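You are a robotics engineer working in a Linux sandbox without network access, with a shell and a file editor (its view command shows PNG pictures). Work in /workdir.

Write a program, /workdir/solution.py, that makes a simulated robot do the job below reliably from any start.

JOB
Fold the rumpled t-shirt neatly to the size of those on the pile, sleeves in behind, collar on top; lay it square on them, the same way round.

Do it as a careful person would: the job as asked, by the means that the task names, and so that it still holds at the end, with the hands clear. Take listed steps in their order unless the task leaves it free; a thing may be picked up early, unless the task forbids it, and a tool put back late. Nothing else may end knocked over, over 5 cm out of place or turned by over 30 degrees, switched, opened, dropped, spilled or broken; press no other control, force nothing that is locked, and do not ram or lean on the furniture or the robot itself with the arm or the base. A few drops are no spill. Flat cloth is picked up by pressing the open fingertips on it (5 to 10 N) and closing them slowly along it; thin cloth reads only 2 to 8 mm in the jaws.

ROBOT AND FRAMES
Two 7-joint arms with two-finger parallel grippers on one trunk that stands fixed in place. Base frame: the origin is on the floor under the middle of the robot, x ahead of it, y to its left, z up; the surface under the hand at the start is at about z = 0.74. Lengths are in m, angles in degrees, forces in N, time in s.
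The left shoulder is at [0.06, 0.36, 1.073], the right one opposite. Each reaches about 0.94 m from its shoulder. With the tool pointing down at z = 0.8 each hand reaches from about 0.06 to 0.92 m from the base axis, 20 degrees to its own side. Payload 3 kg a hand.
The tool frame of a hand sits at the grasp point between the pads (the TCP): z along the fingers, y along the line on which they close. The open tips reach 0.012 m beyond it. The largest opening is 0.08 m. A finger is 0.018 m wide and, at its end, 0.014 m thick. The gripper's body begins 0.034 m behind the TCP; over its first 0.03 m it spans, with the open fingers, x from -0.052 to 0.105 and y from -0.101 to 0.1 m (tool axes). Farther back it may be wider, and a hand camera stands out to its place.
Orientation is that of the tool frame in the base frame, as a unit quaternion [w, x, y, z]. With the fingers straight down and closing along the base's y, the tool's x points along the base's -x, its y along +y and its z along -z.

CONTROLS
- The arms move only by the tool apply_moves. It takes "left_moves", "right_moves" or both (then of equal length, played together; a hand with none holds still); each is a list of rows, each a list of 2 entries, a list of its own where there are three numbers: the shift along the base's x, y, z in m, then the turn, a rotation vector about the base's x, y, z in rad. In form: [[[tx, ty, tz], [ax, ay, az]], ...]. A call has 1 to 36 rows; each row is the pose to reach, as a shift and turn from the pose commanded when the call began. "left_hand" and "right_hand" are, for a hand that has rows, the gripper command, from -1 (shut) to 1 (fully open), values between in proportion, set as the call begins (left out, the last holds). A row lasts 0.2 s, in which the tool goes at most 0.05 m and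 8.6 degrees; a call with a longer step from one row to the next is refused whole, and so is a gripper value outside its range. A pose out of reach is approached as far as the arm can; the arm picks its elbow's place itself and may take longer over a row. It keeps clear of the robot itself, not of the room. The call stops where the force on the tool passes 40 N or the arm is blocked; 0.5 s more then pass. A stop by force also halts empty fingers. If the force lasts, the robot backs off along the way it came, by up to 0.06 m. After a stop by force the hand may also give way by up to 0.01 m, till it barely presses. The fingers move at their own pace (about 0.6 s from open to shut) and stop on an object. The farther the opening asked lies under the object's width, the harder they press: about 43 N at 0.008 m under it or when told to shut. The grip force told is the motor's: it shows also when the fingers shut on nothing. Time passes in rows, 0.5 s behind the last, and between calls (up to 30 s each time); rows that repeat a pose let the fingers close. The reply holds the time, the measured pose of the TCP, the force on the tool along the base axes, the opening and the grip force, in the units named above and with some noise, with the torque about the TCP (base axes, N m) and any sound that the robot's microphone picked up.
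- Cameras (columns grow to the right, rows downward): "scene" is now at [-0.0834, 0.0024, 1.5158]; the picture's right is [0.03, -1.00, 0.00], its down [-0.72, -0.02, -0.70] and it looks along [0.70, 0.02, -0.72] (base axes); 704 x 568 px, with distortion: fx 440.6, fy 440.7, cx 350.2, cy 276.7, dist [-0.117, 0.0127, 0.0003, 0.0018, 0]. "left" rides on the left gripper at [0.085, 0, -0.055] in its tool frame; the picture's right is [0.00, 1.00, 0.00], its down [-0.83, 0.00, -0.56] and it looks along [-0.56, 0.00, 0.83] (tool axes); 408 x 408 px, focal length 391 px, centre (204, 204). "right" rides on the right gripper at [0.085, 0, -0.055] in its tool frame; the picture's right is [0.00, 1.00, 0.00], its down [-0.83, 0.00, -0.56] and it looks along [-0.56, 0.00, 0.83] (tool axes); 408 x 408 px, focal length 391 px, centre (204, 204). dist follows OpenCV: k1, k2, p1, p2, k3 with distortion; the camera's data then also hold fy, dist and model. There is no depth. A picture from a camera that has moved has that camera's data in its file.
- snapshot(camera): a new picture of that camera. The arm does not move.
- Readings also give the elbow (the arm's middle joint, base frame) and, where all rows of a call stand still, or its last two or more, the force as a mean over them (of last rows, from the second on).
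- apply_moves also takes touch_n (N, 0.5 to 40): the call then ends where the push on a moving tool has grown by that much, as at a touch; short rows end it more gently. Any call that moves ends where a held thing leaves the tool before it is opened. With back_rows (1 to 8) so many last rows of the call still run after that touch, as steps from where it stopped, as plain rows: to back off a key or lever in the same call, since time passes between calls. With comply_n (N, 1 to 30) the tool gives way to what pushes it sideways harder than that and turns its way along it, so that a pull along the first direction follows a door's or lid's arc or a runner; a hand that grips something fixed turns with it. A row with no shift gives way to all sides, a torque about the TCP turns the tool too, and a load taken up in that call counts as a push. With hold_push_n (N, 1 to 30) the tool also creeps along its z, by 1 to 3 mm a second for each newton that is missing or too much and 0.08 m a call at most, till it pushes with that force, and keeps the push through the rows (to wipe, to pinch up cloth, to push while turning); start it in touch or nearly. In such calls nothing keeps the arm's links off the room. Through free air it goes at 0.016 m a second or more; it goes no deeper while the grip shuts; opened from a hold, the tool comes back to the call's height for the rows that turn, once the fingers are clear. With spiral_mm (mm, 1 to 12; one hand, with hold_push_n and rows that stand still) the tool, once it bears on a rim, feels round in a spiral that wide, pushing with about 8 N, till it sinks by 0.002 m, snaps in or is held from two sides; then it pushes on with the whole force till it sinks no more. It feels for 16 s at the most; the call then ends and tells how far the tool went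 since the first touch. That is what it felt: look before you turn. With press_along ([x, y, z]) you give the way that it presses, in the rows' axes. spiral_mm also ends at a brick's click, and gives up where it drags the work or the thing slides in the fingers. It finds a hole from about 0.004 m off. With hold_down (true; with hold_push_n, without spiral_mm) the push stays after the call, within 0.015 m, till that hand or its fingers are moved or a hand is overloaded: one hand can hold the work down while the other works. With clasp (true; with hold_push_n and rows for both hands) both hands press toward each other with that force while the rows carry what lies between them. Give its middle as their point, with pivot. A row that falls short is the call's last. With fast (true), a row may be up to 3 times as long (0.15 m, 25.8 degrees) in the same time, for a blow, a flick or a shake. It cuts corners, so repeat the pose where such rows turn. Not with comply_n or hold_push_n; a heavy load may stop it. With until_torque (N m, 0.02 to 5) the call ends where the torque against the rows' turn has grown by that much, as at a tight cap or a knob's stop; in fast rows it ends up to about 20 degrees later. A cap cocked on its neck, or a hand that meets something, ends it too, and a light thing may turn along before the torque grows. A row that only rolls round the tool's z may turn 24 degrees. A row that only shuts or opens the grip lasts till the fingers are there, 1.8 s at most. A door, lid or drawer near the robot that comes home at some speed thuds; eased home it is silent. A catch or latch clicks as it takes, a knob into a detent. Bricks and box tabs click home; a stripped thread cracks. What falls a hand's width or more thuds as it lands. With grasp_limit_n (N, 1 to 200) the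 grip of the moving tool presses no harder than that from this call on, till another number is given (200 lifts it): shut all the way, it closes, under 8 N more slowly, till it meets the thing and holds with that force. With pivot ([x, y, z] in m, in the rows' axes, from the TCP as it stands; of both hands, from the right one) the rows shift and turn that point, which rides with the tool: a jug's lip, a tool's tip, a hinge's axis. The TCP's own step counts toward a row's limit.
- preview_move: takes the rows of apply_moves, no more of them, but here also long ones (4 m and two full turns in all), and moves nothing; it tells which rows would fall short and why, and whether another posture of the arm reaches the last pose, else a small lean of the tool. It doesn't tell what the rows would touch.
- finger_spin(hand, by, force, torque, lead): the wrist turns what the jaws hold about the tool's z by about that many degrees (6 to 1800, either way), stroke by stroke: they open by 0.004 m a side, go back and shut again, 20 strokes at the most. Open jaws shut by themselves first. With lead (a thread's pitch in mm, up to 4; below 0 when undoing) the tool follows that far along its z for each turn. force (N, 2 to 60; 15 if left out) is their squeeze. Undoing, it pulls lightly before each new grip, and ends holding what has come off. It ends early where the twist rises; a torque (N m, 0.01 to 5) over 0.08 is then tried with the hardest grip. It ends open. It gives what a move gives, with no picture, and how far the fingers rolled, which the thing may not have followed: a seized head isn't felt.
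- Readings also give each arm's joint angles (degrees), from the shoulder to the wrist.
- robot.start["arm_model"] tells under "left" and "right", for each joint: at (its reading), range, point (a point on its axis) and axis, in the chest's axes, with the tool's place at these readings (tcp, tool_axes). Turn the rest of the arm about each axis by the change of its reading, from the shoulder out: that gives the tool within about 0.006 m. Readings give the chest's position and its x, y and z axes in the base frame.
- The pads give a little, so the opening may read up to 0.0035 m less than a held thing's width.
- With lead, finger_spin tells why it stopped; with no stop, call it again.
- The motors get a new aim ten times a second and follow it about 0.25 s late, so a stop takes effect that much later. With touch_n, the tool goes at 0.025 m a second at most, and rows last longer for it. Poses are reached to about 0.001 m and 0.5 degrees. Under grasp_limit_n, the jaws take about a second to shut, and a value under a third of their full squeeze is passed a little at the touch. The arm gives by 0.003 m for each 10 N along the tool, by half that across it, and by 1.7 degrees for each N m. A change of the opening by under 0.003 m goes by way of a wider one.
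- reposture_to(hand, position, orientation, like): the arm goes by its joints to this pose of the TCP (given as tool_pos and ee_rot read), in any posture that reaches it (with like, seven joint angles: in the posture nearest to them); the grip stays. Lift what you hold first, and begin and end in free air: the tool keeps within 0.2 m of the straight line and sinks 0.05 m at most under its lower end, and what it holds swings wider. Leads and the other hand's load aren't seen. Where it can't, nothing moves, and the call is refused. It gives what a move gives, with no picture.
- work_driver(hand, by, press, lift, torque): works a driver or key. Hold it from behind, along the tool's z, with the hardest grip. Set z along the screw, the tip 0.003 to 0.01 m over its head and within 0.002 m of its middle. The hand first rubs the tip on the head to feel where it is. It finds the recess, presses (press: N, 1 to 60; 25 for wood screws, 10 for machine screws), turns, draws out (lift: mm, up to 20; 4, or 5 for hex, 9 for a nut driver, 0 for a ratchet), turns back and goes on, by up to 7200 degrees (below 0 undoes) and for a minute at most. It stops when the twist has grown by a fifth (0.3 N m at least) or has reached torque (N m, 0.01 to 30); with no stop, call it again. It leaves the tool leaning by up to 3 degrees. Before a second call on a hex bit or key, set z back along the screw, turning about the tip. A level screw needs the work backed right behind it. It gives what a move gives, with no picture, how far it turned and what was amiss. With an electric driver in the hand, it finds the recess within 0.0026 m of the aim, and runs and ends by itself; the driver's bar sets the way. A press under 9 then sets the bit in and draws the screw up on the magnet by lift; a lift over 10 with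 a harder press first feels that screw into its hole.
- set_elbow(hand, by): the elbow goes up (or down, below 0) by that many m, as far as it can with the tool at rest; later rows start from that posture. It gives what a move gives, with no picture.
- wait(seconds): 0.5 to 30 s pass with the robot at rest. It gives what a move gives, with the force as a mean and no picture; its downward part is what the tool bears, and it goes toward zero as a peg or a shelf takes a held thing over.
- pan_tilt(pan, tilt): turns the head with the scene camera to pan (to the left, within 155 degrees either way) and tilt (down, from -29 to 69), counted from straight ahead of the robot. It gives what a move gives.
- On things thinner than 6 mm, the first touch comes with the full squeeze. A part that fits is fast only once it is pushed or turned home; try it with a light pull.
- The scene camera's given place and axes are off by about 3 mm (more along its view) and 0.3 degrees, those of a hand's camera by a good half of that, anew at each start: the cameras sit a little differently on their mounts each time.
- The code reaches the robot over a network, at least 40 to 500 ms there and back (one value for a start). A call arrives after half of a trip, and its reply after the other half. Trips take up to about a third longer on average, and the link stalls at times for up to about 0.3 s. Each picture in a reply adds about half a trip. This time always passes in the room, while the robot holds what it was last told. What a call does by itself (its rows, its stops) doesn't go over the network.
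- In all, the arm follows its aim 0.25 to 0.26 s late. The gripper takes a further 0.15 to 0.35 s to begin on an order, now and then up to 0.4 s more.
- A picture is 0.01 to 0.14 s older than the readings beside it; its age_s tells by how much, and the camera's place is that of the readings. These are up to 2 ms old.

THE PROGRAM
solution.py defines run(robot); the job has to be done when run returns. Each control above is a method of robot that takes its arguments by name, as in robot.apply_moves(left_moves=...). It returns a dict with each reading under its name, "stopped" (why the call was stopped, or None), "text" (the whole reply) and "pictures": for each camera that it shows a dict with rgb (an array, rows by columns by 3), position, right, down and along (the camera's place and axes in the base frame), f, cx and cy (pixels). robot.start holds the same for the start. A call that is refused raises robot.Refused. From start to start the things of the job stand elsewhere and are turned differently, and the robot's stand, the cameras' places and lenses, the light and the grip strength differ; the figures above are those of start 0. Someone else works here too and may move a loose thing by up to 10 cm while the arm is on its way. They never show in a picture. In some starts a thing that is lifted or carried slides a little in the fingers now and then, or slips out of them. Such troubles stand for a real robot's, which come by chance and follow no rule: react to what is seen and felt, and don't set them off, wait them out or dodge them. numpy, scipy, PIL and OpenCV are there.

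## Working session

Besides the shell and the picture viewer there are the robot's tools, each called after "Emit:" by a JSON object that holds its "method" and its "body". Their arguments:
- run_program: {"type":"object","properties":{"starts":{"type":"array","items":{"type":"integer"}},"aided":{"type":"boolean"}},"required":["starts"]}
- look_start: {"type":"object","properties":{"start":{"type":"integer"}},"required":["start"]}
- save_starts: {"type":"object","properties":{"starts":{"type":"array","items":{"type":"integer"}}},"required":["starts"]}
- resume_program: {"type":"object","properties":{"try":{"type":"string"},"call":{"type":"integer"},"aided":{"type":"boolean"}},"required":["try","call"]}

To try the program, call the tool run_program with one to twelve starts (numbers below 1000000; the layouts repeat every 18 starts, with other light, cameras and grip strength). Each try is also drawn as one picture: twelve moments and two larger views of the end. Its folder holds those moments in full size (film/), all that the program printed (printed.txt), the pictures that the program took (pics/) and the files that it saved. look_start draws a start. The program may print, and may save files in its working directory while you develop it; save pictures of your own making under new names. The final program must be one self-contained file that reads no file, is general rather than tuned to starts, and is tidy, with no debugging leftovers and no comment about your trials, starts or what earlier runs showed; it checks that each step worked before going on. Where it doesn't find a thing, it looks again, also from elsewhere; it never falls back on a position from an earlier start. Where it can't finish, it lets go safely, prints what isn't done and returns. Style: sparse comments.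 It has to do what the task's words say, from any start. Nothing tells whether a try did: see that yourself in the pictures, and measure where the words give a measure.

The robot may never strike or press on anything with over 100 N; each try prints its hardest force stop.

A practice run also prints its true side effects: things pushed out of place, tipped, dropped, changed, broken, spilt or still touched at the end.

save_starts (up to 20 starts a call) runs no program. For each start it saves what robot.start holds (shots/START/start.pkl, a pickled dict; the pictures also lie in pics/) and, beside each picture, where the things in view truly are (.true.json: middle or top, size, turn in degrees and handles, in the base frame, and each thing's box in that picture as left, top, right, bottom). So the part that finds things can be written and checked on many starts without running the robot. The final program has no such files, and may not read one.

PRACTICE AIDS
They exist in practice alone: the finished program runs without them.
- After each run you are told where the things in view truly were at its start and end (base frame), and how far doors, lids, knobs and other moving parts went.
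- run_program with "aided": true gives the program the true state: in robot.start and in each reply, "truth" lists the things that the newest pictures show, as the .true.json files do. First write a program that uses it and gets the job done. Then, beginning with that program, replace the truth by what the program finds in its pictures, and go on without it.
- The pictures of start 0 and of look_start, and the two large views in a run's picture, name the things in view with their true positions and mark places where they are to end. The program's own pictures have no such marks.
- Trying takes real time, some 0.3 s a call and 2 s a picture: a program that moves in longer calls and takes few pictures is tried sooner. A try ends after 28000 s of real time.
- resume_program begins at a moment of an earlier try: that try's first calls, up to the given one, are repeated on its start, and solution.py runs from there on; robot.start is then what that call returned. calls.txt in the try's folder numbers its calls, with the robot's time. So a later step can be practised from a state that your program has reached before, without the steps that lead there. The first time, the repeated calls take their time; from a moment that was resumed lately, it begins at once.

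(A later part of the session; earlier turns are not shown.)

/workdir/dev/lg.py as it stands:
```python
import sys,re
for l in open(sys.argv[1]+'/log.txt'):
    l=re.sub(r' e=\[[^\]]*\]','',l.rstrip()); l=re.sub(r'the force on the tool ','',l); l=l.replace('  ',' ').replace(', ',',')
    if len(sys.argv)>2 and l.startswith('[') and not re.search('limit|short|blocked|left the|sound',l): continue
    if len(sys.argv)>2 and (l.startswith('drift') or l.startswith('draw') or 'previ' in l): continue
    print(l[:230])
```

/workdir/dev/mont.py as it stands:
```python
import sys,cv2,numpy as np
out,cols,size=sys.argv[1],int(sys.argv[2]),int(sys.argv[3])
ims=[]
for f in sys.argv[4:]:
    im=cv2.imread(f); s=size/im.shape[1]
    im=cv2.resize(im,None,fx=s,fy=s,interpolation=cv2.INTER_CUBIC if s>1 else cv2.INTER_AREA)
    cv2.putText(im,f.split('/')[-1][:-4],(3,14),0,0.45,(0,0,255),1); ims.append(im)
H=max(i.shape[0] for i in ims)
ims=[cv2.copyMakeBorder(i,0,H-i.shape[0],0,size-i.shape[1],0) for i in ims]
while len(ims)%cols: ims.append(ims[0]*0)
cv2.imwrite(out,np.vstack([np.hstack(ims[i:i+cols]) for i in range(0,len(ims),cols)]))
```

Emit:
{"method": "run_program", "body": {"starts": [0,1,2,3,4,6,8,10,11,12,13,14]}}

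```text
start 0: the program ran to its end; ended at 265 s after 162 calls; force stops 0; side effects: none; picture: runs/013_start0/film.png
truly, at the start (base frame, m): teal t-shirt middle [0.662, -0.037, 0.762]; folded teal t-shirt middle [0.615, -0.329, 0.771], turned -89.0 degrees; folded teal t-shirt middle [0.625, -0.325, 0.75], turned -91.0 degrees; capacitor block middle [0.63, -0.541, 0.766], turned -90.0 degrees; power resistor block middle [0.565, -0.541, 0.762], turned -90.0 degrees; diode block middle [0.695, -0.541, 0.76], turned 90.0 degrees; yellow lamp block middle [0.76, -0.541, 0.763], turned -90.0 degrees; toggle block middle [0.63, -0.593, 0.765], turned 90.0 degrees; diode block middle [0.565, -0.593, 0.76], turned -90.0 degrees
truly, at the end (base frame, m): teal t-shirt middle [0.604, -0.33, 0.798]; folded teal t-shirt middle [0.615, -0.329, 0.771], turned -89.0 degrees; folded teal t-shirt middle [0.625, -0.325, 0.75], turned -91.0 degrees; capacitor block middle [0.63, -0.541, 0.766], turned -90.0 degrees; power resistor block middle [0.565, -0.541, 0.762], turned -90.0 degrees

start 1: the program ran to its end; ended at 339 s after 171 calls; force stops 0; side effects: none; picture: runs/013_start1/film.png
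truly, at the start (base frame, m): teal t-shirt middle [0.593, -0.026, 0.762]; folded teal t-shirt middle [0.515, -0.33, 0.771], turned -89.0 degrees; folded teal t-shirt middle [0.525, -0.326, 0.75], turned -91.0 degrees; switch block middle [0.625, 0.405, 0.749], turned -90.0 degrees; yellow lamp block middle [0.66, -0.541, 0.763], turned -90.0 degrees; diode block middle [0.595, -0.541, 0.76], turned 90.0 degrees; power resistor block middle [0.725, -0.541, 0.762], turned -90.0 degrees; capacitor block middle [0.53, -0.541, 0.766], turned -90.0 degrees; saddle clip middle [0.685, 0.405, 0.749], turned -90.0 degrees; power resistor block middle [0.465, -0.541, 0.762], turned -90.0 degrees; buzzer block middle [0.66, -0.593, 0.762], turned -90.0 degrees; dimmer block middle [0.595, -0.593, 0.764], turned -90.0 degrees; bulb block middle [0.725, -0.593, 0.766], turned 90.0 degrees; toggle block middle [0.53, -0.593, 0.765], turned 90.0 degrees; buggy motor middle [0.755, 0.432, 0.747], turned 180.0 degrees; diode block middle [0.465, -0.593, 0.76], turned -90.0 degrees
truly, at the end (base frame, m): teal t-shirt middle [0.466, 0.222, 0.768]; capacitor block middle [0.53, -0.541, 0.766], turned -90.0 degrees; power resistor block middle [0.465, -0.541, 0.762], turned -90.0 degrees; folded teal t-shirt middle [0.515, -0.33, 0.771], turned -89.0 degrees; diode block middle [0.595, -0.541, 0.76], turned 90.0 degrees; toggle block middle [0.53, -0.593, 0.765], turned 90.0 degrees; diode block middle [0.465, -0.593, 0.76], turned -90.0 degrees; folded teal t-shirt middle [0.525, -0.326, 0.75], turned -91.0 degrees; dimmer block middle [0.595, -0.593, 0.764], turned -90.0 degrees; yellow lamp block middle [0.66, -0.541, 0.763], turned -90.0 degrees; buzzer block middle [0.66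, -0.593, 0.762], turned -90.0 degrees; power resistor block middle [0.725, -0.541, 0.762], turned -90.0 degrees

start 2: the program ran to its end; ended at 257 s after 161 calls; force stops 0; side effects: none; picture: runs/013_start2/film.png
truly, at the start (base frame, m): teal t-shirt middle [0.675, -0.026, 0.762]; folded teal t-shirt middle [0.615, -0.279, 0.771], turned -89.0 degrees; folded teal t-shirt middle [0.625, -0.275, 0.75], turned -91.0 degrees; power resistor block middle [0.565, -0.491, 0.762], turned -90.0 degrees; capacitor block middle [0.63, -0.491, 0.766], turned -90.0 degrees; diode block middle [0.695, -0.491, 0.76], turned 90.0 degrees; diode block middle [0.565, -0.543, 0.76], turned -90.0 degrees; toggle block middle [0.63, -0.543, 0.765], turned 90.0 degrees; yellow lamp block middle [0.76, -0.491, 0.763], turned -90.0 degrees; dimmer block middle [0.695, -0.543, 0.764], turned -90.0 degrees; buzzer block middle [0.76, -0.543, 0.762], turned -90.0 degrees; power resistor block middle [0.825, -0.491, 0.762], turned -90.0 degrees; switch block middle [0.725, 0.455, 0.749], turned -90.0 degrees
truly, at the end (base frame, m): teal t-shirt middle [0.605, -0.28, 0.798]; folded teal t-shirt middle [0.615, -0.279, 0.771], turned -89.0 degrees; folded teal t-shirt middle [0.625, -0.275, 0.75], turned -91.0 degrees; capacitor block middle [0.63, -0.491, 0.766], turned -90.0 degrees

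start 3: the program crashed; ended at 243 s after 137 calls; force stops 0; side effects: club shirt is still touched; picture: runs/013_start3/film.png
truly, at the start (base frame, m): teal t-shirt middle [0.649, 0.061, 0.762]; folded teal t-shirt middle [0.565, -0.229, 0.771], turned -89.0 degrees; folded teal t-shirt middle [0.575, -0.225, 0.75], turned -91.0 degrees; capacitor block middle [0.58, -0.441, 0.766], turned -90.0 degrees; power resistor block middle [0.515, -0.441, 0.762], turned -90.0 degrees; diode block middle [0.645, -0.441, 0.76], turned 90.0 degrees; toggle block middle [0.58, -0.493, 0.765], turned 90.0 degrees; diode block middle [0.515, -0.493, 0.76], turned -90.0 degrees; yellow lamp block middle [0.71, -0.441, 0.763], turned -90.0 degrees; dimmer block middle [0.645, -0.493, 0.764], turned -90.0 degrees; switch block middle [0.675, 0.505, 0.749], turned -90.0 degrees; saddle clip middle [0.735, 0.505, 0.749], turned -90.0 degrees; buzzer block middle [0.71, -0.493, 0.762], turned -90.0 degrees; power resistor block middle [0.775, -0.441, 0.762], turned -90.0 degrees; bulb block middle [0.775, -0.493, 0.766], turned 90.0 degrees; buggy motor middle [0.805, 0.532, 0.747], turned -180.0 degrees
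truly, at the end (base frame, m): teal t-shirt middle [0.525, -0.048, 1.007]; power resistor block middle [0.515, -0.441, 0.762], turned -90.0 degrees; diode block middle [0.515, -0.493, 0.76], turned -90.0 degrees; capacitor block middle [0.58, -0.441, 0.766], turned -90.0 degrees; toggle block middle [0.58, -0.493, 0.765], turned 90.0 degrees; diode block middle [0.645, -0.441, 0.76], turned 90.0 degrees; dimmer block middle [0.645, -0.493, 0.764], turned -90.0 degrees; yellow lamp block middle [0.71, -0.441, 0.763], turned -90.0 degrees; buzzer block middle [0.71, -0.493, 0.762], turned -90.0 degrees; folded teal t-shirt middle [0.565, -0.229, 0.771], turned -89.0 degrees
Traceback (most recent call last):
  File "solution.py", line 938, in run
    if job.spread_or_start():
       ~~~~~~~~~~~~~~~~~~~^^
  File "solution.py", line 801, in spread_or_start
    self.trail(hand)
    ~~~~~~~~~~^^^^^^
  File "solution.py", line 681, in trail
    self.arms.move(*[{hand: leaning(hand, p)} for p in route], slack=0.06)
    ~~~~~~~~~~~~~~^^^^^^^^^^^^^^^^^^^^^^^^^^^^^^^^^^^^^^^^^^^^^^^^^^^^^^^^
  File "solution.py", line 460, in move
    raise Trouble(f"a move ended {short:.3f} m short ({reply['stopped'] or 'out of reach'})")
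<run_path>.Trouble: a move ended 0.445 m short (out of reach)

During handling of the above exception, another exception occurred:

Traceback (most recent call last):
  File "solution.py", line 944, in run
    job.put_down()
    ~~~~~~~~~~~~^^
  File "solution.py", line 925, in put_down
    self.trail(held[0])
    ~~~~~~~~~~^^^^^^^^^
  File "solution.py", line 681, in trail
    self.arms.move(*[{hand: leaning(hand, p)} for p in route], slack=0.06)
    ~~~~~~~~~~~~~~^^^^^^^^^^^^^^^^^^^^^^^^^^^^^^^^^^^^^^^^^^^^^^^^^^^^^^^^
  File "solution.py", line 460, in move
    raise Trouble(f"a move ended {short:.3f} m short ({reply['stopped'] or 'out of reach'})")
<run_path>.Trouble: a move ended 0.622 m short (out of reach)

start 4: the program ran to its end; ended at 286 s after 163 calls; force stops 0; side effects: none; picture: runs/013_start4/film.png
truly, at the start (base frame, m): teal t-shirt middle [0.58, -0.037, 0.762]; folded teal t-shirt middle [0.565, -0.28, 0.771], turned -89.0 degrees; folded teal t-shirt middle [0.575, -0.276, 0.75], turned -91.0 degrees
truly, at the end (base frame, m): teal t-shirt middle [0.556, -0.279, 0.799]; folded teal t-shirt middle [0.565, -0.28, 0.771], turned -89.0 degrees; folded teal t-shirt middle [0.575, -0.276, 0.75], turned -91.0 degrees; switch block middle [0.675, 0.455, 0.749], turned -90.0 degrees; capacitor block middle [0.58, -0.491, 0.766], turned -90.0 degrees

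start 6: the program ran to its end; ended at 196 s after 127 calls; force stops 0; side effects: club shirt is still touched; picture: runs/013_start6/film.png
truly, at the start (base frame, m): teal t-shirt middle [0.531, -0.027, 0.762]; folded teal t-shirt middle [0.465, -0.33, 0.771], turned -89.0 degrees; folded teal t-shirt middle [0.475, -0.326, 0.75], turned -91.0 degrees; saddle clip middle [0.635, 0.405, 0.749], turned -90.0 degrees; switch block middle [0.575, 0.405, 0.749], turned -90.0 degrees; pusher propeller middle [0.785, 0.39, 0.746], turned -90.0 degrees; buggy motor middle [0.705, 0.432, 0.747], turned 180.0 degrees; capacitor block middle [0.48, -0.541, 0.766], turned -90.0 degrees; diode block middle [0.545, -0.541, 0.76], turned 90.0 degrees; power resistor block middle [0.415, -0.541, 0.762], turned -90.0 degrees; yellow lamp block middle [0.61, -0.541, 0.763], turned -90.0 degrees; power resistor block middle [0.675, -0.541, 0.762], turned -90.0 degrees; toggle block middle [0.48, -0.593, 0.765], turned 90.0 degrees; dimmer block middle [0.545, -0.593, 0.764], turned -90.0 degrees
truly, at the end (base frame, m): teal t-shirt middle [0.672, 0.078, 0.748]; pusher propeller middle [0.785, 0.39, 0.746], turned -90.0 degrees; saddle clip middle [0.635, 0.405, 0.749], turned -90.0 degrees; buggy motor middle [0.705, 0.432, 0.747], turned 180.0 degrees; switch block middle [0.575, 0.405, 0.749], turned -90.0 degrees; roof panel middle [0.785, 0.512, 0.754], turned -90.0 degrees; capacitor block middle [0.48, -0.541, 0.766], turned -90.0 degrees; diode block middle [0.545, -0.541, 0.76], turned 90.0 degrees; folded teal t-shirt middle [0.465, -0.33, 0.771], turned -89.0 degrees; power resistor block middle [0.415, -0.541, 0.762], turned -90.0 degrees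; yellow lamp block middle [0.61, -0.541, 0.763], turned -90.0 degrees; toggle block middle [0.48, -0.593, 0.765], turned 90.0 degrees; dimmer block middle [0.545, -0.593, 0.764], turned -90.0 degrees; diode block middle [0.415, -0.593, 0.76], turned -90.0 degrees; folded teal t-shirt middle [0.475, -0.326, 0.75], turned -91.0 degrees; buzzer block middle [0.61, -0.593, 0.762], turned -90.0 degrees

start 8: the program crashed; ended at 294 s after 149 calls; force stops 0; side effects: club shirt is still touched; picture: runs/013_start8/film.png
truly, at the start (base frame, m): teal t-shirt middle [0.59, -0.116, 0.762]; folded teal t-shirt middle [0.515, -0.43, 0.771], turned -89.0 degrees; folded teal t-shirt middle [0.525, -0.426, 0.75], turned -91.0 degrees; saddle clip middle [0.685, 0.305, 0.749], turned -90.0 degrees; switch block middle [0.625, 0.305, 0.749], turned -90.0 degrees; buggy motor middle [0.755, 0.332, 0.747], turned 180.0 degrees; pusher propeller middle [0.835, 0.29, 0.746], turned -90.0 degrees; power resistor block middle [0.465, -0.641, 0.762], turned -90.0 degrees; capacitor block middle [0.53, -0.641, 0.766], turned -90.0 degrees
truly, at the end (base frame, m): teal t-shirt middle [0.458, -0.261, 1.026]; folded teal t-shirt middle [0.515, -0.43, 0.771], turned -89.0 degrees; folded teal t-shirt middle [0.525, -0.426, 0.75], turned -91.0 degrees; capacitor block middle [0.53, -0.641, 0.766], turned -90.0 degrees; power resistor block middle [0.465, -0.641, 0.762], turned -90.0 degrees; diode block middle [0.595, -0.641, 0.76], turned 90.0 degrees; toggle block middle [0.53, -0.693, 0.765], turned 90.0 degrees; diode block middle [0.465, -0.693, 0.76], turned -90.0 degrees
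Traceback (most recent call last):
  File "solution.py", line 938, in run
    if job.spread_or_start():
       ~~~~~~~~~~~~~~~~~~~^^
  File "solution.py", line 801, in spread_or_start
    self.trail(hand)
    ~~~~~~~~~~^^^^^^
  File "solution.py", line 681, in trail
    self.arms.move(*[{hand: leaning(hand, p)} for p in route], slack=0.06)
    ~~~~~~~~~~~~~~^^^^^^^^^^^^^^^^^^^^^^^^^^^^^^^^^^^^^^^^^^^^^^^^^^^^^^^^
  File "solution.py", line 460, in move
    raise Trouble(f"a move ended {short:.3f} m short ({reply['stopped'] or 'out of reach'})")
<run_path>.Trouble: a move ended 0.674 m short (out of reach)

During handling of the above exception, another exception occurred:

Traceback (most recent call last):
  File "solution.py", line 944, in run
    job.put_down()
    ~~~~~~~~~~~~^^
  File "solution.py", line 925, in put_down
    self.trail(held[0])
    ~~~~~~~~~~^^^^^^^^^
  File "solution.py", line 681, in trail
    self.arms.move(*[{hand: leaning(hand, p)} for p in route], slack=0.06)
    ~~~~~~~~~~~~~~^^^^^^^^^^^^^^^^^^^^^^^^^^^^^^^^^^^^^^^^^^^^^^^^^^^^^^^^
  File "solution.py", line 460, in move
    raise Trouble(f"a move ended {short:.3f} m short ({reply['stopped'] or 'out of reach'})")
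<run_path>.Trouble: a move ended 0.676 m short (out of reach)

start 10: the program ran to its end; ended at 300 s after 163 calls; force stops 0; side effects: none; picture: runs/013_start10/film.png
truly, at the start (base frame, m): teal t-shirt middle [0.459, -0.016, 0.762]; folded teal t-shirt middle [0.465, -0.33, 0.771], turned -89.0 degrees; folded teal t-shirt middle [0.475, -0.326, 0.75], turned -91.0 degrees; yellow lamp block middle [0.61, -0.541, 0.763], turned -90.0 degrees; power resistor block middle [0.675, -0.541, 0.762], turned -90.0 degrees; diode block middle [0.545, -0.541, 0.76], turned 90.0 degrees; capacitor block middle [0.48, -0.541, 0.766], turned -90.0 degrees; saddle clip middle [0.635, 0.405, 0.749], turned -90.0 degrees; buzzer block middle [0.61, -0.593, 0.762], turned -90.0 degrees; bulb block middle [0.675, -0.593, 0.766], turned 90.0 degrees; dimmer block middle [0.545, -0.593, 0.764], turned -90.0 degrees; switch block middle [0.575, 0.405, 0.749], turned -90.0 degrees; pusher propeller middle [0.785, 0.39, 0.746], turned -90.0 degrees; buggy motor middle [0.705, 0.432, 0.747], turned 180.0 degrees; power resistor block middle [0.415, -0.541, 0.762], turned -90.0 degrees; toggle block middle [0.48, -0.593, 0.765], turned 90.0 degrees
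truly, at the end (base frame, m): teal t-shirt middle [0.601, 0.075, 0.745]; pusher propeller middle [0.785, 0.39, 0.746], turned -90.0 degrees; buggy motor middle [0.705, 0.432, 0.747], turned 180.0 degrees; saddle clip middle [0.635, 0.405, 0.749], turned -90.0 degrees; switch block middle [0.575, 0.405, 0.749], turned -90.0 degrees; roof panel middle [0.785, 0.512, 0.754], turned -90.0 degrees; folded teal t-shirt middle [0.475, -0.326, 0.75], turned -91.0 degrees; folded teal t-shirt middle [0.465, -0.33, 0.771], turned -89.0 degrees; power resistor block middle [0.675, -0.541, 0.762], turned -90.0 degrees; yellow lamp block middle [0.61, -0.541, 0.763], turned -90.0 degrees; diode block middle [0.545, -0.541, 0.76], turned 90.0 degrees; bulb block middle [0.675, -0.593, 0.766], turned 90.0 degrees; buggy chassis middle [0.755, 0.69, 0.767], turned -90.0 degrees; buzzer block middle [0.61, -0.593, 0.762], turned -90.0 degrees; capacitor block middle [0.48, -0.541, 0.766], turned -90.0 degrees; dimmer block middle [0.545, -0.593, 0.764], turned -90.0 degrees

start 11: the program ran to its end; ended at 290 s after 163 calls; force stops 0; side effects: none; picture: runs/013_start11/film.png
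truly, at the start (base frame, m): teal t-shirt middle [0.64, -0.182, 0.762]; folded teal t-shirt middle [0.615, -0.48, 0.771], turned -89.0 degrees; folded teal t-shirt middle [0.625, -0.476, 0.75], turned -91.0 degrees; power resistor block middle [0.565, -0.691, 0.762], turned -90.0 degrees; capacitor block middle [0.63, -0.691, 0.766], turned -90.0 degrees; switch block middle [0.725, 0.255, 0.749], turned -90.0 degrees; diode block middle [0.695, -0.691, 0.76], turned 90.0 degrees; diode block middle [0.565, -0.743, 0.76], turned -90.0 degrees
truly, at the end (base frame, m): teal t-shirt middle [0.623, -0.487, 0.802]; folded teal t-shirt middle [0.615, -0.48, 0.771], turned -89.0 degrees; folded teal t-shirt middle [0.625, -0.476, 0.75], turned -91.0 degrees; capacitor block middle [0.63, -0.691, 0.766], turned -90.0 degrees; power resistor block middle [0.565, -0.691, 0.762], turned -90.0 degrees

start 12: the program ran to its end; ended at 238 s after 163 calls; force stops 1, the hardest at 40 N; side effects: none; picture: runs/013_start12/film.png
truly, at the start (base frame, m): teal t-shirt middle [0.535, -0.031, 0.762]; folded teal t-shirt middle [0.565, -0.329, 0.771], turned -89.0 degrees; folded teal t-shirt middle [0.575, -0.325, 0.75], turned -91.0 degrees; capacitor block middle [0.58, -0.541, 0.766], turned -90.0 degrees; power resistor block middle [0.515, -0.541, 0.762], turned -90.0 degrees; diode block middle [0.645, -0.541, 0.76], turned 90.0 degrees; toggle block middle [0.58, -0.593, 0.765], turned 90.0 degrees; diode block middle [0.515, -0.593, 0.76], turned -90.0 degrees; yellow lamp block middle [0.71, -0.541, 0.763], turned -90.0 degrees; dimmer block middle [0.645, -0.593, 0.764], turned -90.0 degrees; switch block middle [0.675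, 0.405, 0.749], turned -90.0 degrees; buzzer block middle [0.71, -0.593, 0.762], turned -90.0 degrees; power resistor block middle [0.775, -0.541, 0.762], turned -90.0 degrees; saddle clip middle [0.735, 0.405, 0.749], turned -90.0 degrees
truly, at the end (base frame, m): teal t-shirt middle [0.571, -0.326, 0.802]; folded teal t-shirt middle [0.565, -0.329, 0.771], turned -89.0 degrees; folded teal t-shirt middle [0.575, -0.325, 0.75], turned -91.0 degrees; switch block middle [0.675, 0.405, 0.749], turned -90.0 degrees; capacitor block middle [0.58, -0.541, 0.766], turned -90.0 degrees

start 13: the program ran to its end; ended at 320 s after 173 calls; force stops 0; side effects: none; picture: runs/013_start13/film.png
truly, at the start (base frame, m): teal t-shirt middle [0.582, -0.068, 0.762]; folded teal t-shirt middle [0.515, -0.379, 0.771], turned -89.0 degrees; folded teal t-shirt middle [0.525, -0.375, 0.75], turned -91.0 degrees; diode block middle [0.595, -0.591, 0.76], turned 90.0 degrees; capacitor block middle [0.53, -0.591, 0.766], turned -90.0 degrees; yellow lamp block middle [0.66, -0.591, 0.763], turned -90.0 degrees; power resistor block middle [0.465, -0.591, 0.762], turned -90.0 degrees; power resistor block middle [0.725, -0.591, 0.762], turned -90.0 degrees; dimmer block middle [0.595, -0.643, 0.764], turned -90.0 degrees; toggle block middle [0.53, -0.643, 0.765], turned 90.0 degrees; buzzer block middle [0.66, -0.643, 0.762], turned -90.0 degrees; switch block middle [0.625, 0.355, 0.749], turned -90.0 degrees; diode block middle [0.465, -0.643, 0.76], turned -90.0 degrees; saddle clip middle [0.685, 0.355, 0.749], turned -90.0 degrees; bulb block middle [0.725, -0.643, 0.766], turned 90.0 degrees; buggy motor middle [0.755, 0.382, 0.747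], turned -180.0 degrees
truly, at the end (base frame, m): teal t-shirt middle [0.688, -0.002, 0.745]; pusher propeller middle [0.835, 0.34, 0.746], turned -90.0 degrees; folded teal t-shirt middle [0.525, -0.375, 0.75], turned -91.0 degrees; folded teal t-shirt middle [0.515, -0.379, 0.771], turned -89.0 degrees

start 14: the program ran to its end; ended at 377 s after 220 calls; force stops 0; side effects: none; picture: runs/013_start14/film.png
truly, at the start (base frame, m): teal t-shirt middle [0.554, -0.025, 0.762]; folded teal t-shirt middle [0.515, -0.279, 0.771], turned -89.0 degrees; folded teal t-shirt middle [0.525, -0.275, 0.75], turned -91.0 degrees; yellow lamp block middle [0.66, -0.491, 0.763], turned -90.0 degrees; diode block middle [0.595, -0.491, 0.76], turned 90.0 degrees; power resistor block middle [0.725, -0.491, 0.762], turned -90.0 degrees; capacitor block middle [0.53, -0.491, 0.766], turned -90.0 degrees; power resistor block middle [0.465, -0.491, 0.762], turned -90.0 degrees; buzzer block middle [0.66, -0.543, 0.762], turned -90.0 degrees; dimmer block middle [0.595, -0.543, 0.764], turned -90.0 degrees; switch block middle [0.625, 0.455, 0.749], turned -90.0 degrees; bulb block middle [0.725, -0.543, 0.766], turned 90.0 degrees; toggle block middle [0.53, -0.543, 0.765], turned 90.0 degrees; saddle clip middle [0.685, 0.455, 0.749], turned -90.0 degrees; diode block middle [0.465, -0.543, 0.76], turned -90.0 degrees; buggy motor middle [0.755, 0.482, 0.747], turned -180.0 degrees
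truly, at the end (base frame, m): teal t-shirt middle [0.46, 0.296, 0.765]; capacitor block middle [0.53, -0.491, 0.766], turned -90.0 degrees; power resistor block middle [0.465, -0.491, 0.762], turned -90.0 degrees; toggle block middle [0.53, -0.543, 0.765], turned 90.0 degrees; diode block middle [0.465, -0.543, 0.76], turned -90.0 degrees; diode block middle [0.595, -0.491, 0.76], turned 90.0 degrees; dimmer block middle [0.595, -0.543, 0.764], turned -90.0 degrees; folded teal t-shirt middle [0.515, -0.279, 0.771], turned -89.0 degrees; yellow lamp block middle [0.66, -0.491, 0.763], turned -90.0 degrees; buzzer block middle [0.66, -0.543, 0.762], turned -90.0 degrees; folded teal t-shirt middle [0.525, -0.275, 0.75], turned -91.0 degrees; power resistor block middle [0.725, -0.491, 0.762], turned -90.0 degrees; bulb block middle [0.725, -0.543, 0.766], turned 90.0 degrees
```

```bash
cd /workdir; cat > dev/sum.sh <<'E'
#!/bin/bash
# sum.sh RUN [pattern]
for d in $(ls -d /workdir/runs/$1_start* | sort -V); do echo "== ${d##*/}"; python3 /workdir/dev/lg.py $d 1 | grep -Ev "${2:-^room|^lay |^layout|^pick|^hang}" | sed -E 's/ real=[0-9]+//; s/ F=\[[^]]*\]//g' | cut -c1-170; done
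E
chmod +x dev/sum.sh; dev/sum.sh 013
```

```text
== 013_start0
pile 0.775 (0.616-0.332j) 1.165 0.175 0.217 (0.574-0.332j)
STEP ends
STEP edge 0.7 [0.315,0.45]
STEP edge 0.151 [0.32,0.45]
STEP crease 0.017 [0.383,-1]
check oneside 1.08 0.934 0.988 0.0 0.0 -90.281 [0.245,0.239,0.231,0.301,0.257]
check strip 0.855 0.899 0.968 0.0 0.0 -90.524 [0.171,0.167,0.159,0.151,0.155]
package 0.161 0.218 -89.054 0.034 0.0
FINAL (0.011-0.013j) 0.169 0.224 0.285 0.0
== 013_start1
pile 0.776 (0.515-0.331j) 0.697 0.174 0.215 (0.473-0.332j)
STEP ends
TROUBLE the fingers shut on nothing
STEP ends
STEP edge 0.031 [0.308,0.45]
STEP edge 0.143 [0.302,0.45]
STEP crease 0.056 [0.398,1]
check oneside 1.188 0.951 0.997 0.0 0.0 90.615 [0.241,0.231,0.231,0.319,0.265]
check strip 0.973 0.94 0.993 0.0 0.0 89.158 [0.175,0.171,0.163,0.167,0.167]
package 0.176 0.218 88.736 0.035 0.0
[163] apply t=319.3 ['left hand out of reach,approached as far as the arm can: row 8 (row 8: joint 7 at its end (1 is at the shoulder); short by 0.02 m and 4.0 degrees)']
TROUBLE a move ended 0.184 m short (out of reach)
== 013_start2
pile 0.775 (0.616-0.279j) 1.292 0.176 0.217 (0.574-0.28j)
STEP ends
STEP edge 0.653 [0.309,0.45]
STEP edge 0.032 [0.321,0.45]
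STEP crease 0.014 [0.382,-1]
check oneside 1.074 0.928 0.988 0.0 0.0 -89.879 [0.247,0.237,0.233,0.303,0.253]
check strip 0.921 0.918 0.98 0.0 0.0 -89.4 [0.183,0.173,0.165,0.157,0.159]
package 0.172 0.212 -89.664 0.034 0.0
FINAL (0.002-0.011j) 0.173 0.217 -0.995 0.0
== 013_start3
pile 0.772 (0.566-0.23j) 1.223 0.176 0.217 (0.524-0.231j)
STEP ends
STEP edge 0.59 [0.296,0.45]
STEP ends
STEP edge 1.0 [0.288,0.43]
STEP edge 2.223 [0.313,0.45]
STEP ends
[134] apply t=241.1 ['left hand out of reach,approached as far as the arm can: row 19 (row 19: joint 1 at its end (1 is at the shoulder); short by 0.039 m and 3.0 degrees
TROUBLE a move ended 0.445 m short (out of reach)
[137] apply t=243.3 ['left hand out of reach,approached as far as the arm can: row 2 (row 2: joint 1 at its end (1 is at the shoulder); short by 0.041 m and 3.0 degrees)'
== 013_start4
pile 0.775 (0.567-0.279j) 1.242 0.174 0.215 (0.524-0.28j)
STEP ends
STEP edge 0.69 [0.312,0.45]
STEP edge 0.186 [0.324,0.45]
STEP crease 0.018 [0.373,-1]
check oneside 1.042 0.932 0.988 0.0 0.0 -85.621 [0.272,0.255,0.24,0.292,0.25]
check strip 0.838 0.899 0.966 0.0 0.0 -86.554 [0.19,0.176,0.162,0.15,0.153]
package 0.158 0.23 -81.55 0.036 0.0
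FINAL (0.038-0.02j) 0.168 0.244 1.439 0.001
== 013_start6
pile 0.774 (0.466-0.333j) 0.713 0.174 0.215 (0.424-0.334j)
STEP ends
STEP edge 0.021 [0.32,0.45]
STEP edge 0.127 [0.311,0.45]
STEP crease 0.026 [0.393,1]
check oneside 1.075 0.93 0.994 0.001 0.0 87.314 [0.263,0.248,0.235,0.307,0.269]
check strip 0.942 0.917 0.979 0.0 0.0 81.481 [0.187,0.175,0.163,0.156,0.161]
TROUBLE the fingers shut on nothing
== 013_start8
pile 0.776 (0.513-0.429j) 0.804 0.174 0.215 (0.472-0.43j)
STEP ends
STEP ends
STEP edge 1.887 [0.315,0.45]
STEP ends
STEP edge 0.871 [0.307,0.45]
STEP ends
[146] apply t=290.4 ['left hand out of reach,approached as far as the arm can: row 16 (row 16: the arm would meet the other arm; short by 0.02 m and 1.0 degrees)'] l:[0.4
TROUBLE a move ended 0.674 m short (out of reach)
[149] apply t=293.4 ['left hand out of reach,approached as far as the arm can: row 2 (row 2: the arm would meet the other arm; short by 0.019 m and 1.0 degrees)'] l:[0.45
== 013_start10
pile 0.775 (0.468-0.327j) 1.017 0.175 0.216 (0.426-0.327j)
STEP ends
STEP ends
STEP edge 1.604 [0.292,0.45]
STEP ends
STEP edge 1.951 [0.299,0.45]
STEP ends
== 013_start11
pile 0.775 (0.614-0.482j) 1.105 0.175 0.217 (0.571-0.483j)
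STEP ends
STEP edge 0.749 [0.309,0.45]
STEP edge 0.116 [0.323,0.45]
STEP crease 0.028 [0.386,-1]
check oneside 1.147 0.939 0.994 0.0 0.0 -89.807 [0.243,0.239,0.235,0.305,0.259]
check strip 1.015 0.931 0.992 0.0 0.0 -89.276 [0.175,0.171,0.165,0.159,0.163]
package 0.167 0.221 -90.942 0.035 0.0
FINAL (-0.003-0.012j) 0.184 0.221 -0.83 0.001
== 013_start12
pile 0.776 (0.568-0.329j) 1.256 0.173 0.214 (0.526-0.33j)
STEP ends
[28] apply t=45.6 stopped in row 3 (right hand): passed its limit  l:[0.503,0.302,0.858] w=2.9 r:[0.566,-0.066,0.752] w=4.4
STEP edge 0.702 [0.317,0.45]
STEP edge 0.196 [0.323,0.45]
STEP crease 0.015 [0.374,-1]
check oneside 0.751 0.887 0.978 0.002 0.0 -86.205 [0.261,0.28,0.229,0.295,0.236]
check strip 0.897 0.913 0.982 0.0 0.0 -82.21 [0.199,0.18,0.167,0.158,0.163]
package 0.165 0.227 -89.678 0.036 0.0
FINAL (0.028-0.037j) 0.17 0.243 0.929 0.002
== 013_start13
pile 0.776 (0.517-0.377j) 1.321 0.174 0.215 (0.475-0.378j)
STEP ends
STEP ends
STEP ends
STEP ends
STEP ends
STEP edge 1.81 [0.319,0.45]
== 013_start14
pile 0.773 (0.517-0.279j) 1.207 0.177 0.219 (0.474-0.28j)
STEP ends
STEP ends
STEP ends
STEP edge 1.947 [0.303,0.45]
STEP edge 0.131 [0.293,0.45]
STEP crease 0.055 [0.387,1]
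check oneside 1.138 0.934 0.999 0.0 0.0 89.272 [0.253,0.243,0.235,0.323,0.283]
check strip 0.904 0.923 0.987 0.0 0.0 88.913 [0.173,0.169,0.165,0.161,0.163]
package 0.166 0.224 89.909 0.035 0.0
[212] apply t=360.7 ['left hand out of reach,approached as far as the arm can: row 7 (row 7: joint 7 at its end (1 is at the shoulder); short by 0.012 m and 2.0 degrees)'
TROUBLE a move ended 0.200 m short (out of reach)
```

```bash
cd /workdir; python3 dev/mont.py pics/a.png 7 280 $(ls runs/013_start0/d*.png)
```

```text
(no output)
```

View /workdir/pics/a.png

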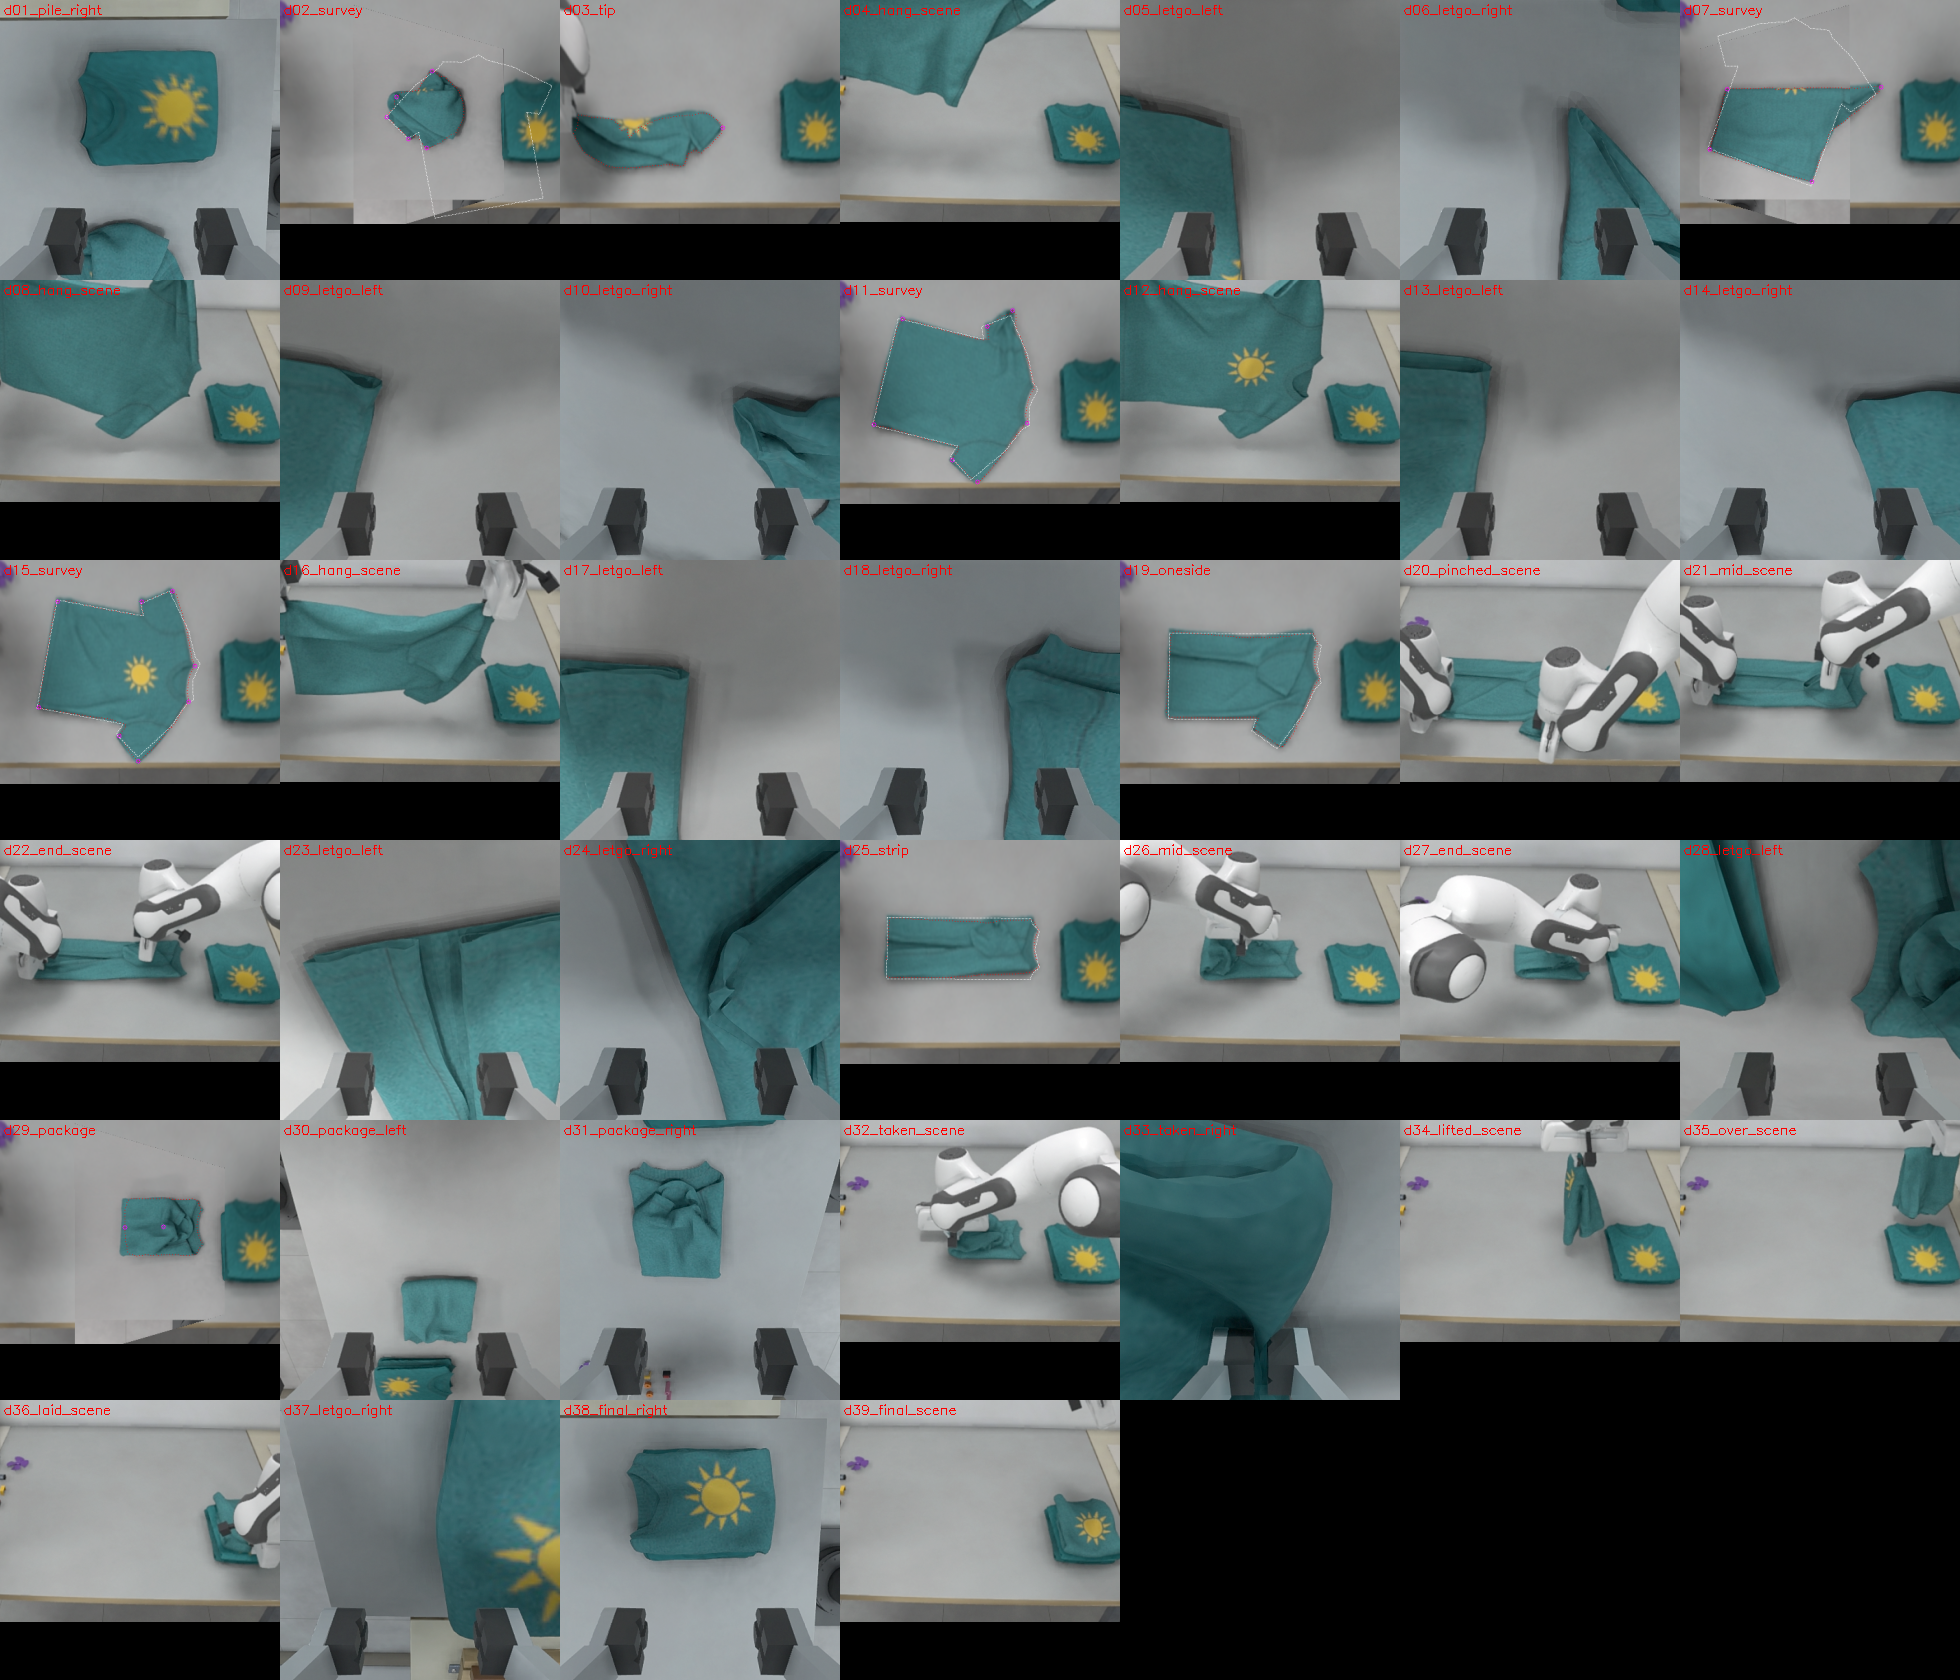

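```bash
cd /workdir; for s in 0 2 4 11 12 1 6 14; do echo $s $(grep ^pick runs/013_start$s/log.txt | cut -d' ' -f2-); done; python3 dev/mont.py pics/b.png 5 390 runs/013_start{0,2,4,11,12}/d*final_right.png runs/013_start{0,2,4,11,12}/d*final_scene.png runs/013_start{0,2,4,11,12}/d*_package.png runs/013_start{0,2,4,11,12}/d*_strip.png
```

```text
0 lean2 0 half -1 inset 0.003 height 0.045 cinset 0.003
2 lean2 18 half -1 inset 0.01 height 0.08 cinset 0.003
4 lean2 18 half -1 inset 0.003 height 0.045 cinset 0.003
11 lean2 0 half -1 inset 0.003 height 0.045 cinset 0.003
12 lean2 18 half -1 inset 0.003 height 0.045 cinset 0.003
1 lean2 0 half -1 inset 0.01 height 0.08 cinset 0.012
6 lean2 18 half 1 inset 0.003
14 lean2 0 half -1 inset 0.01 height 0.045 cinset 0.003
```

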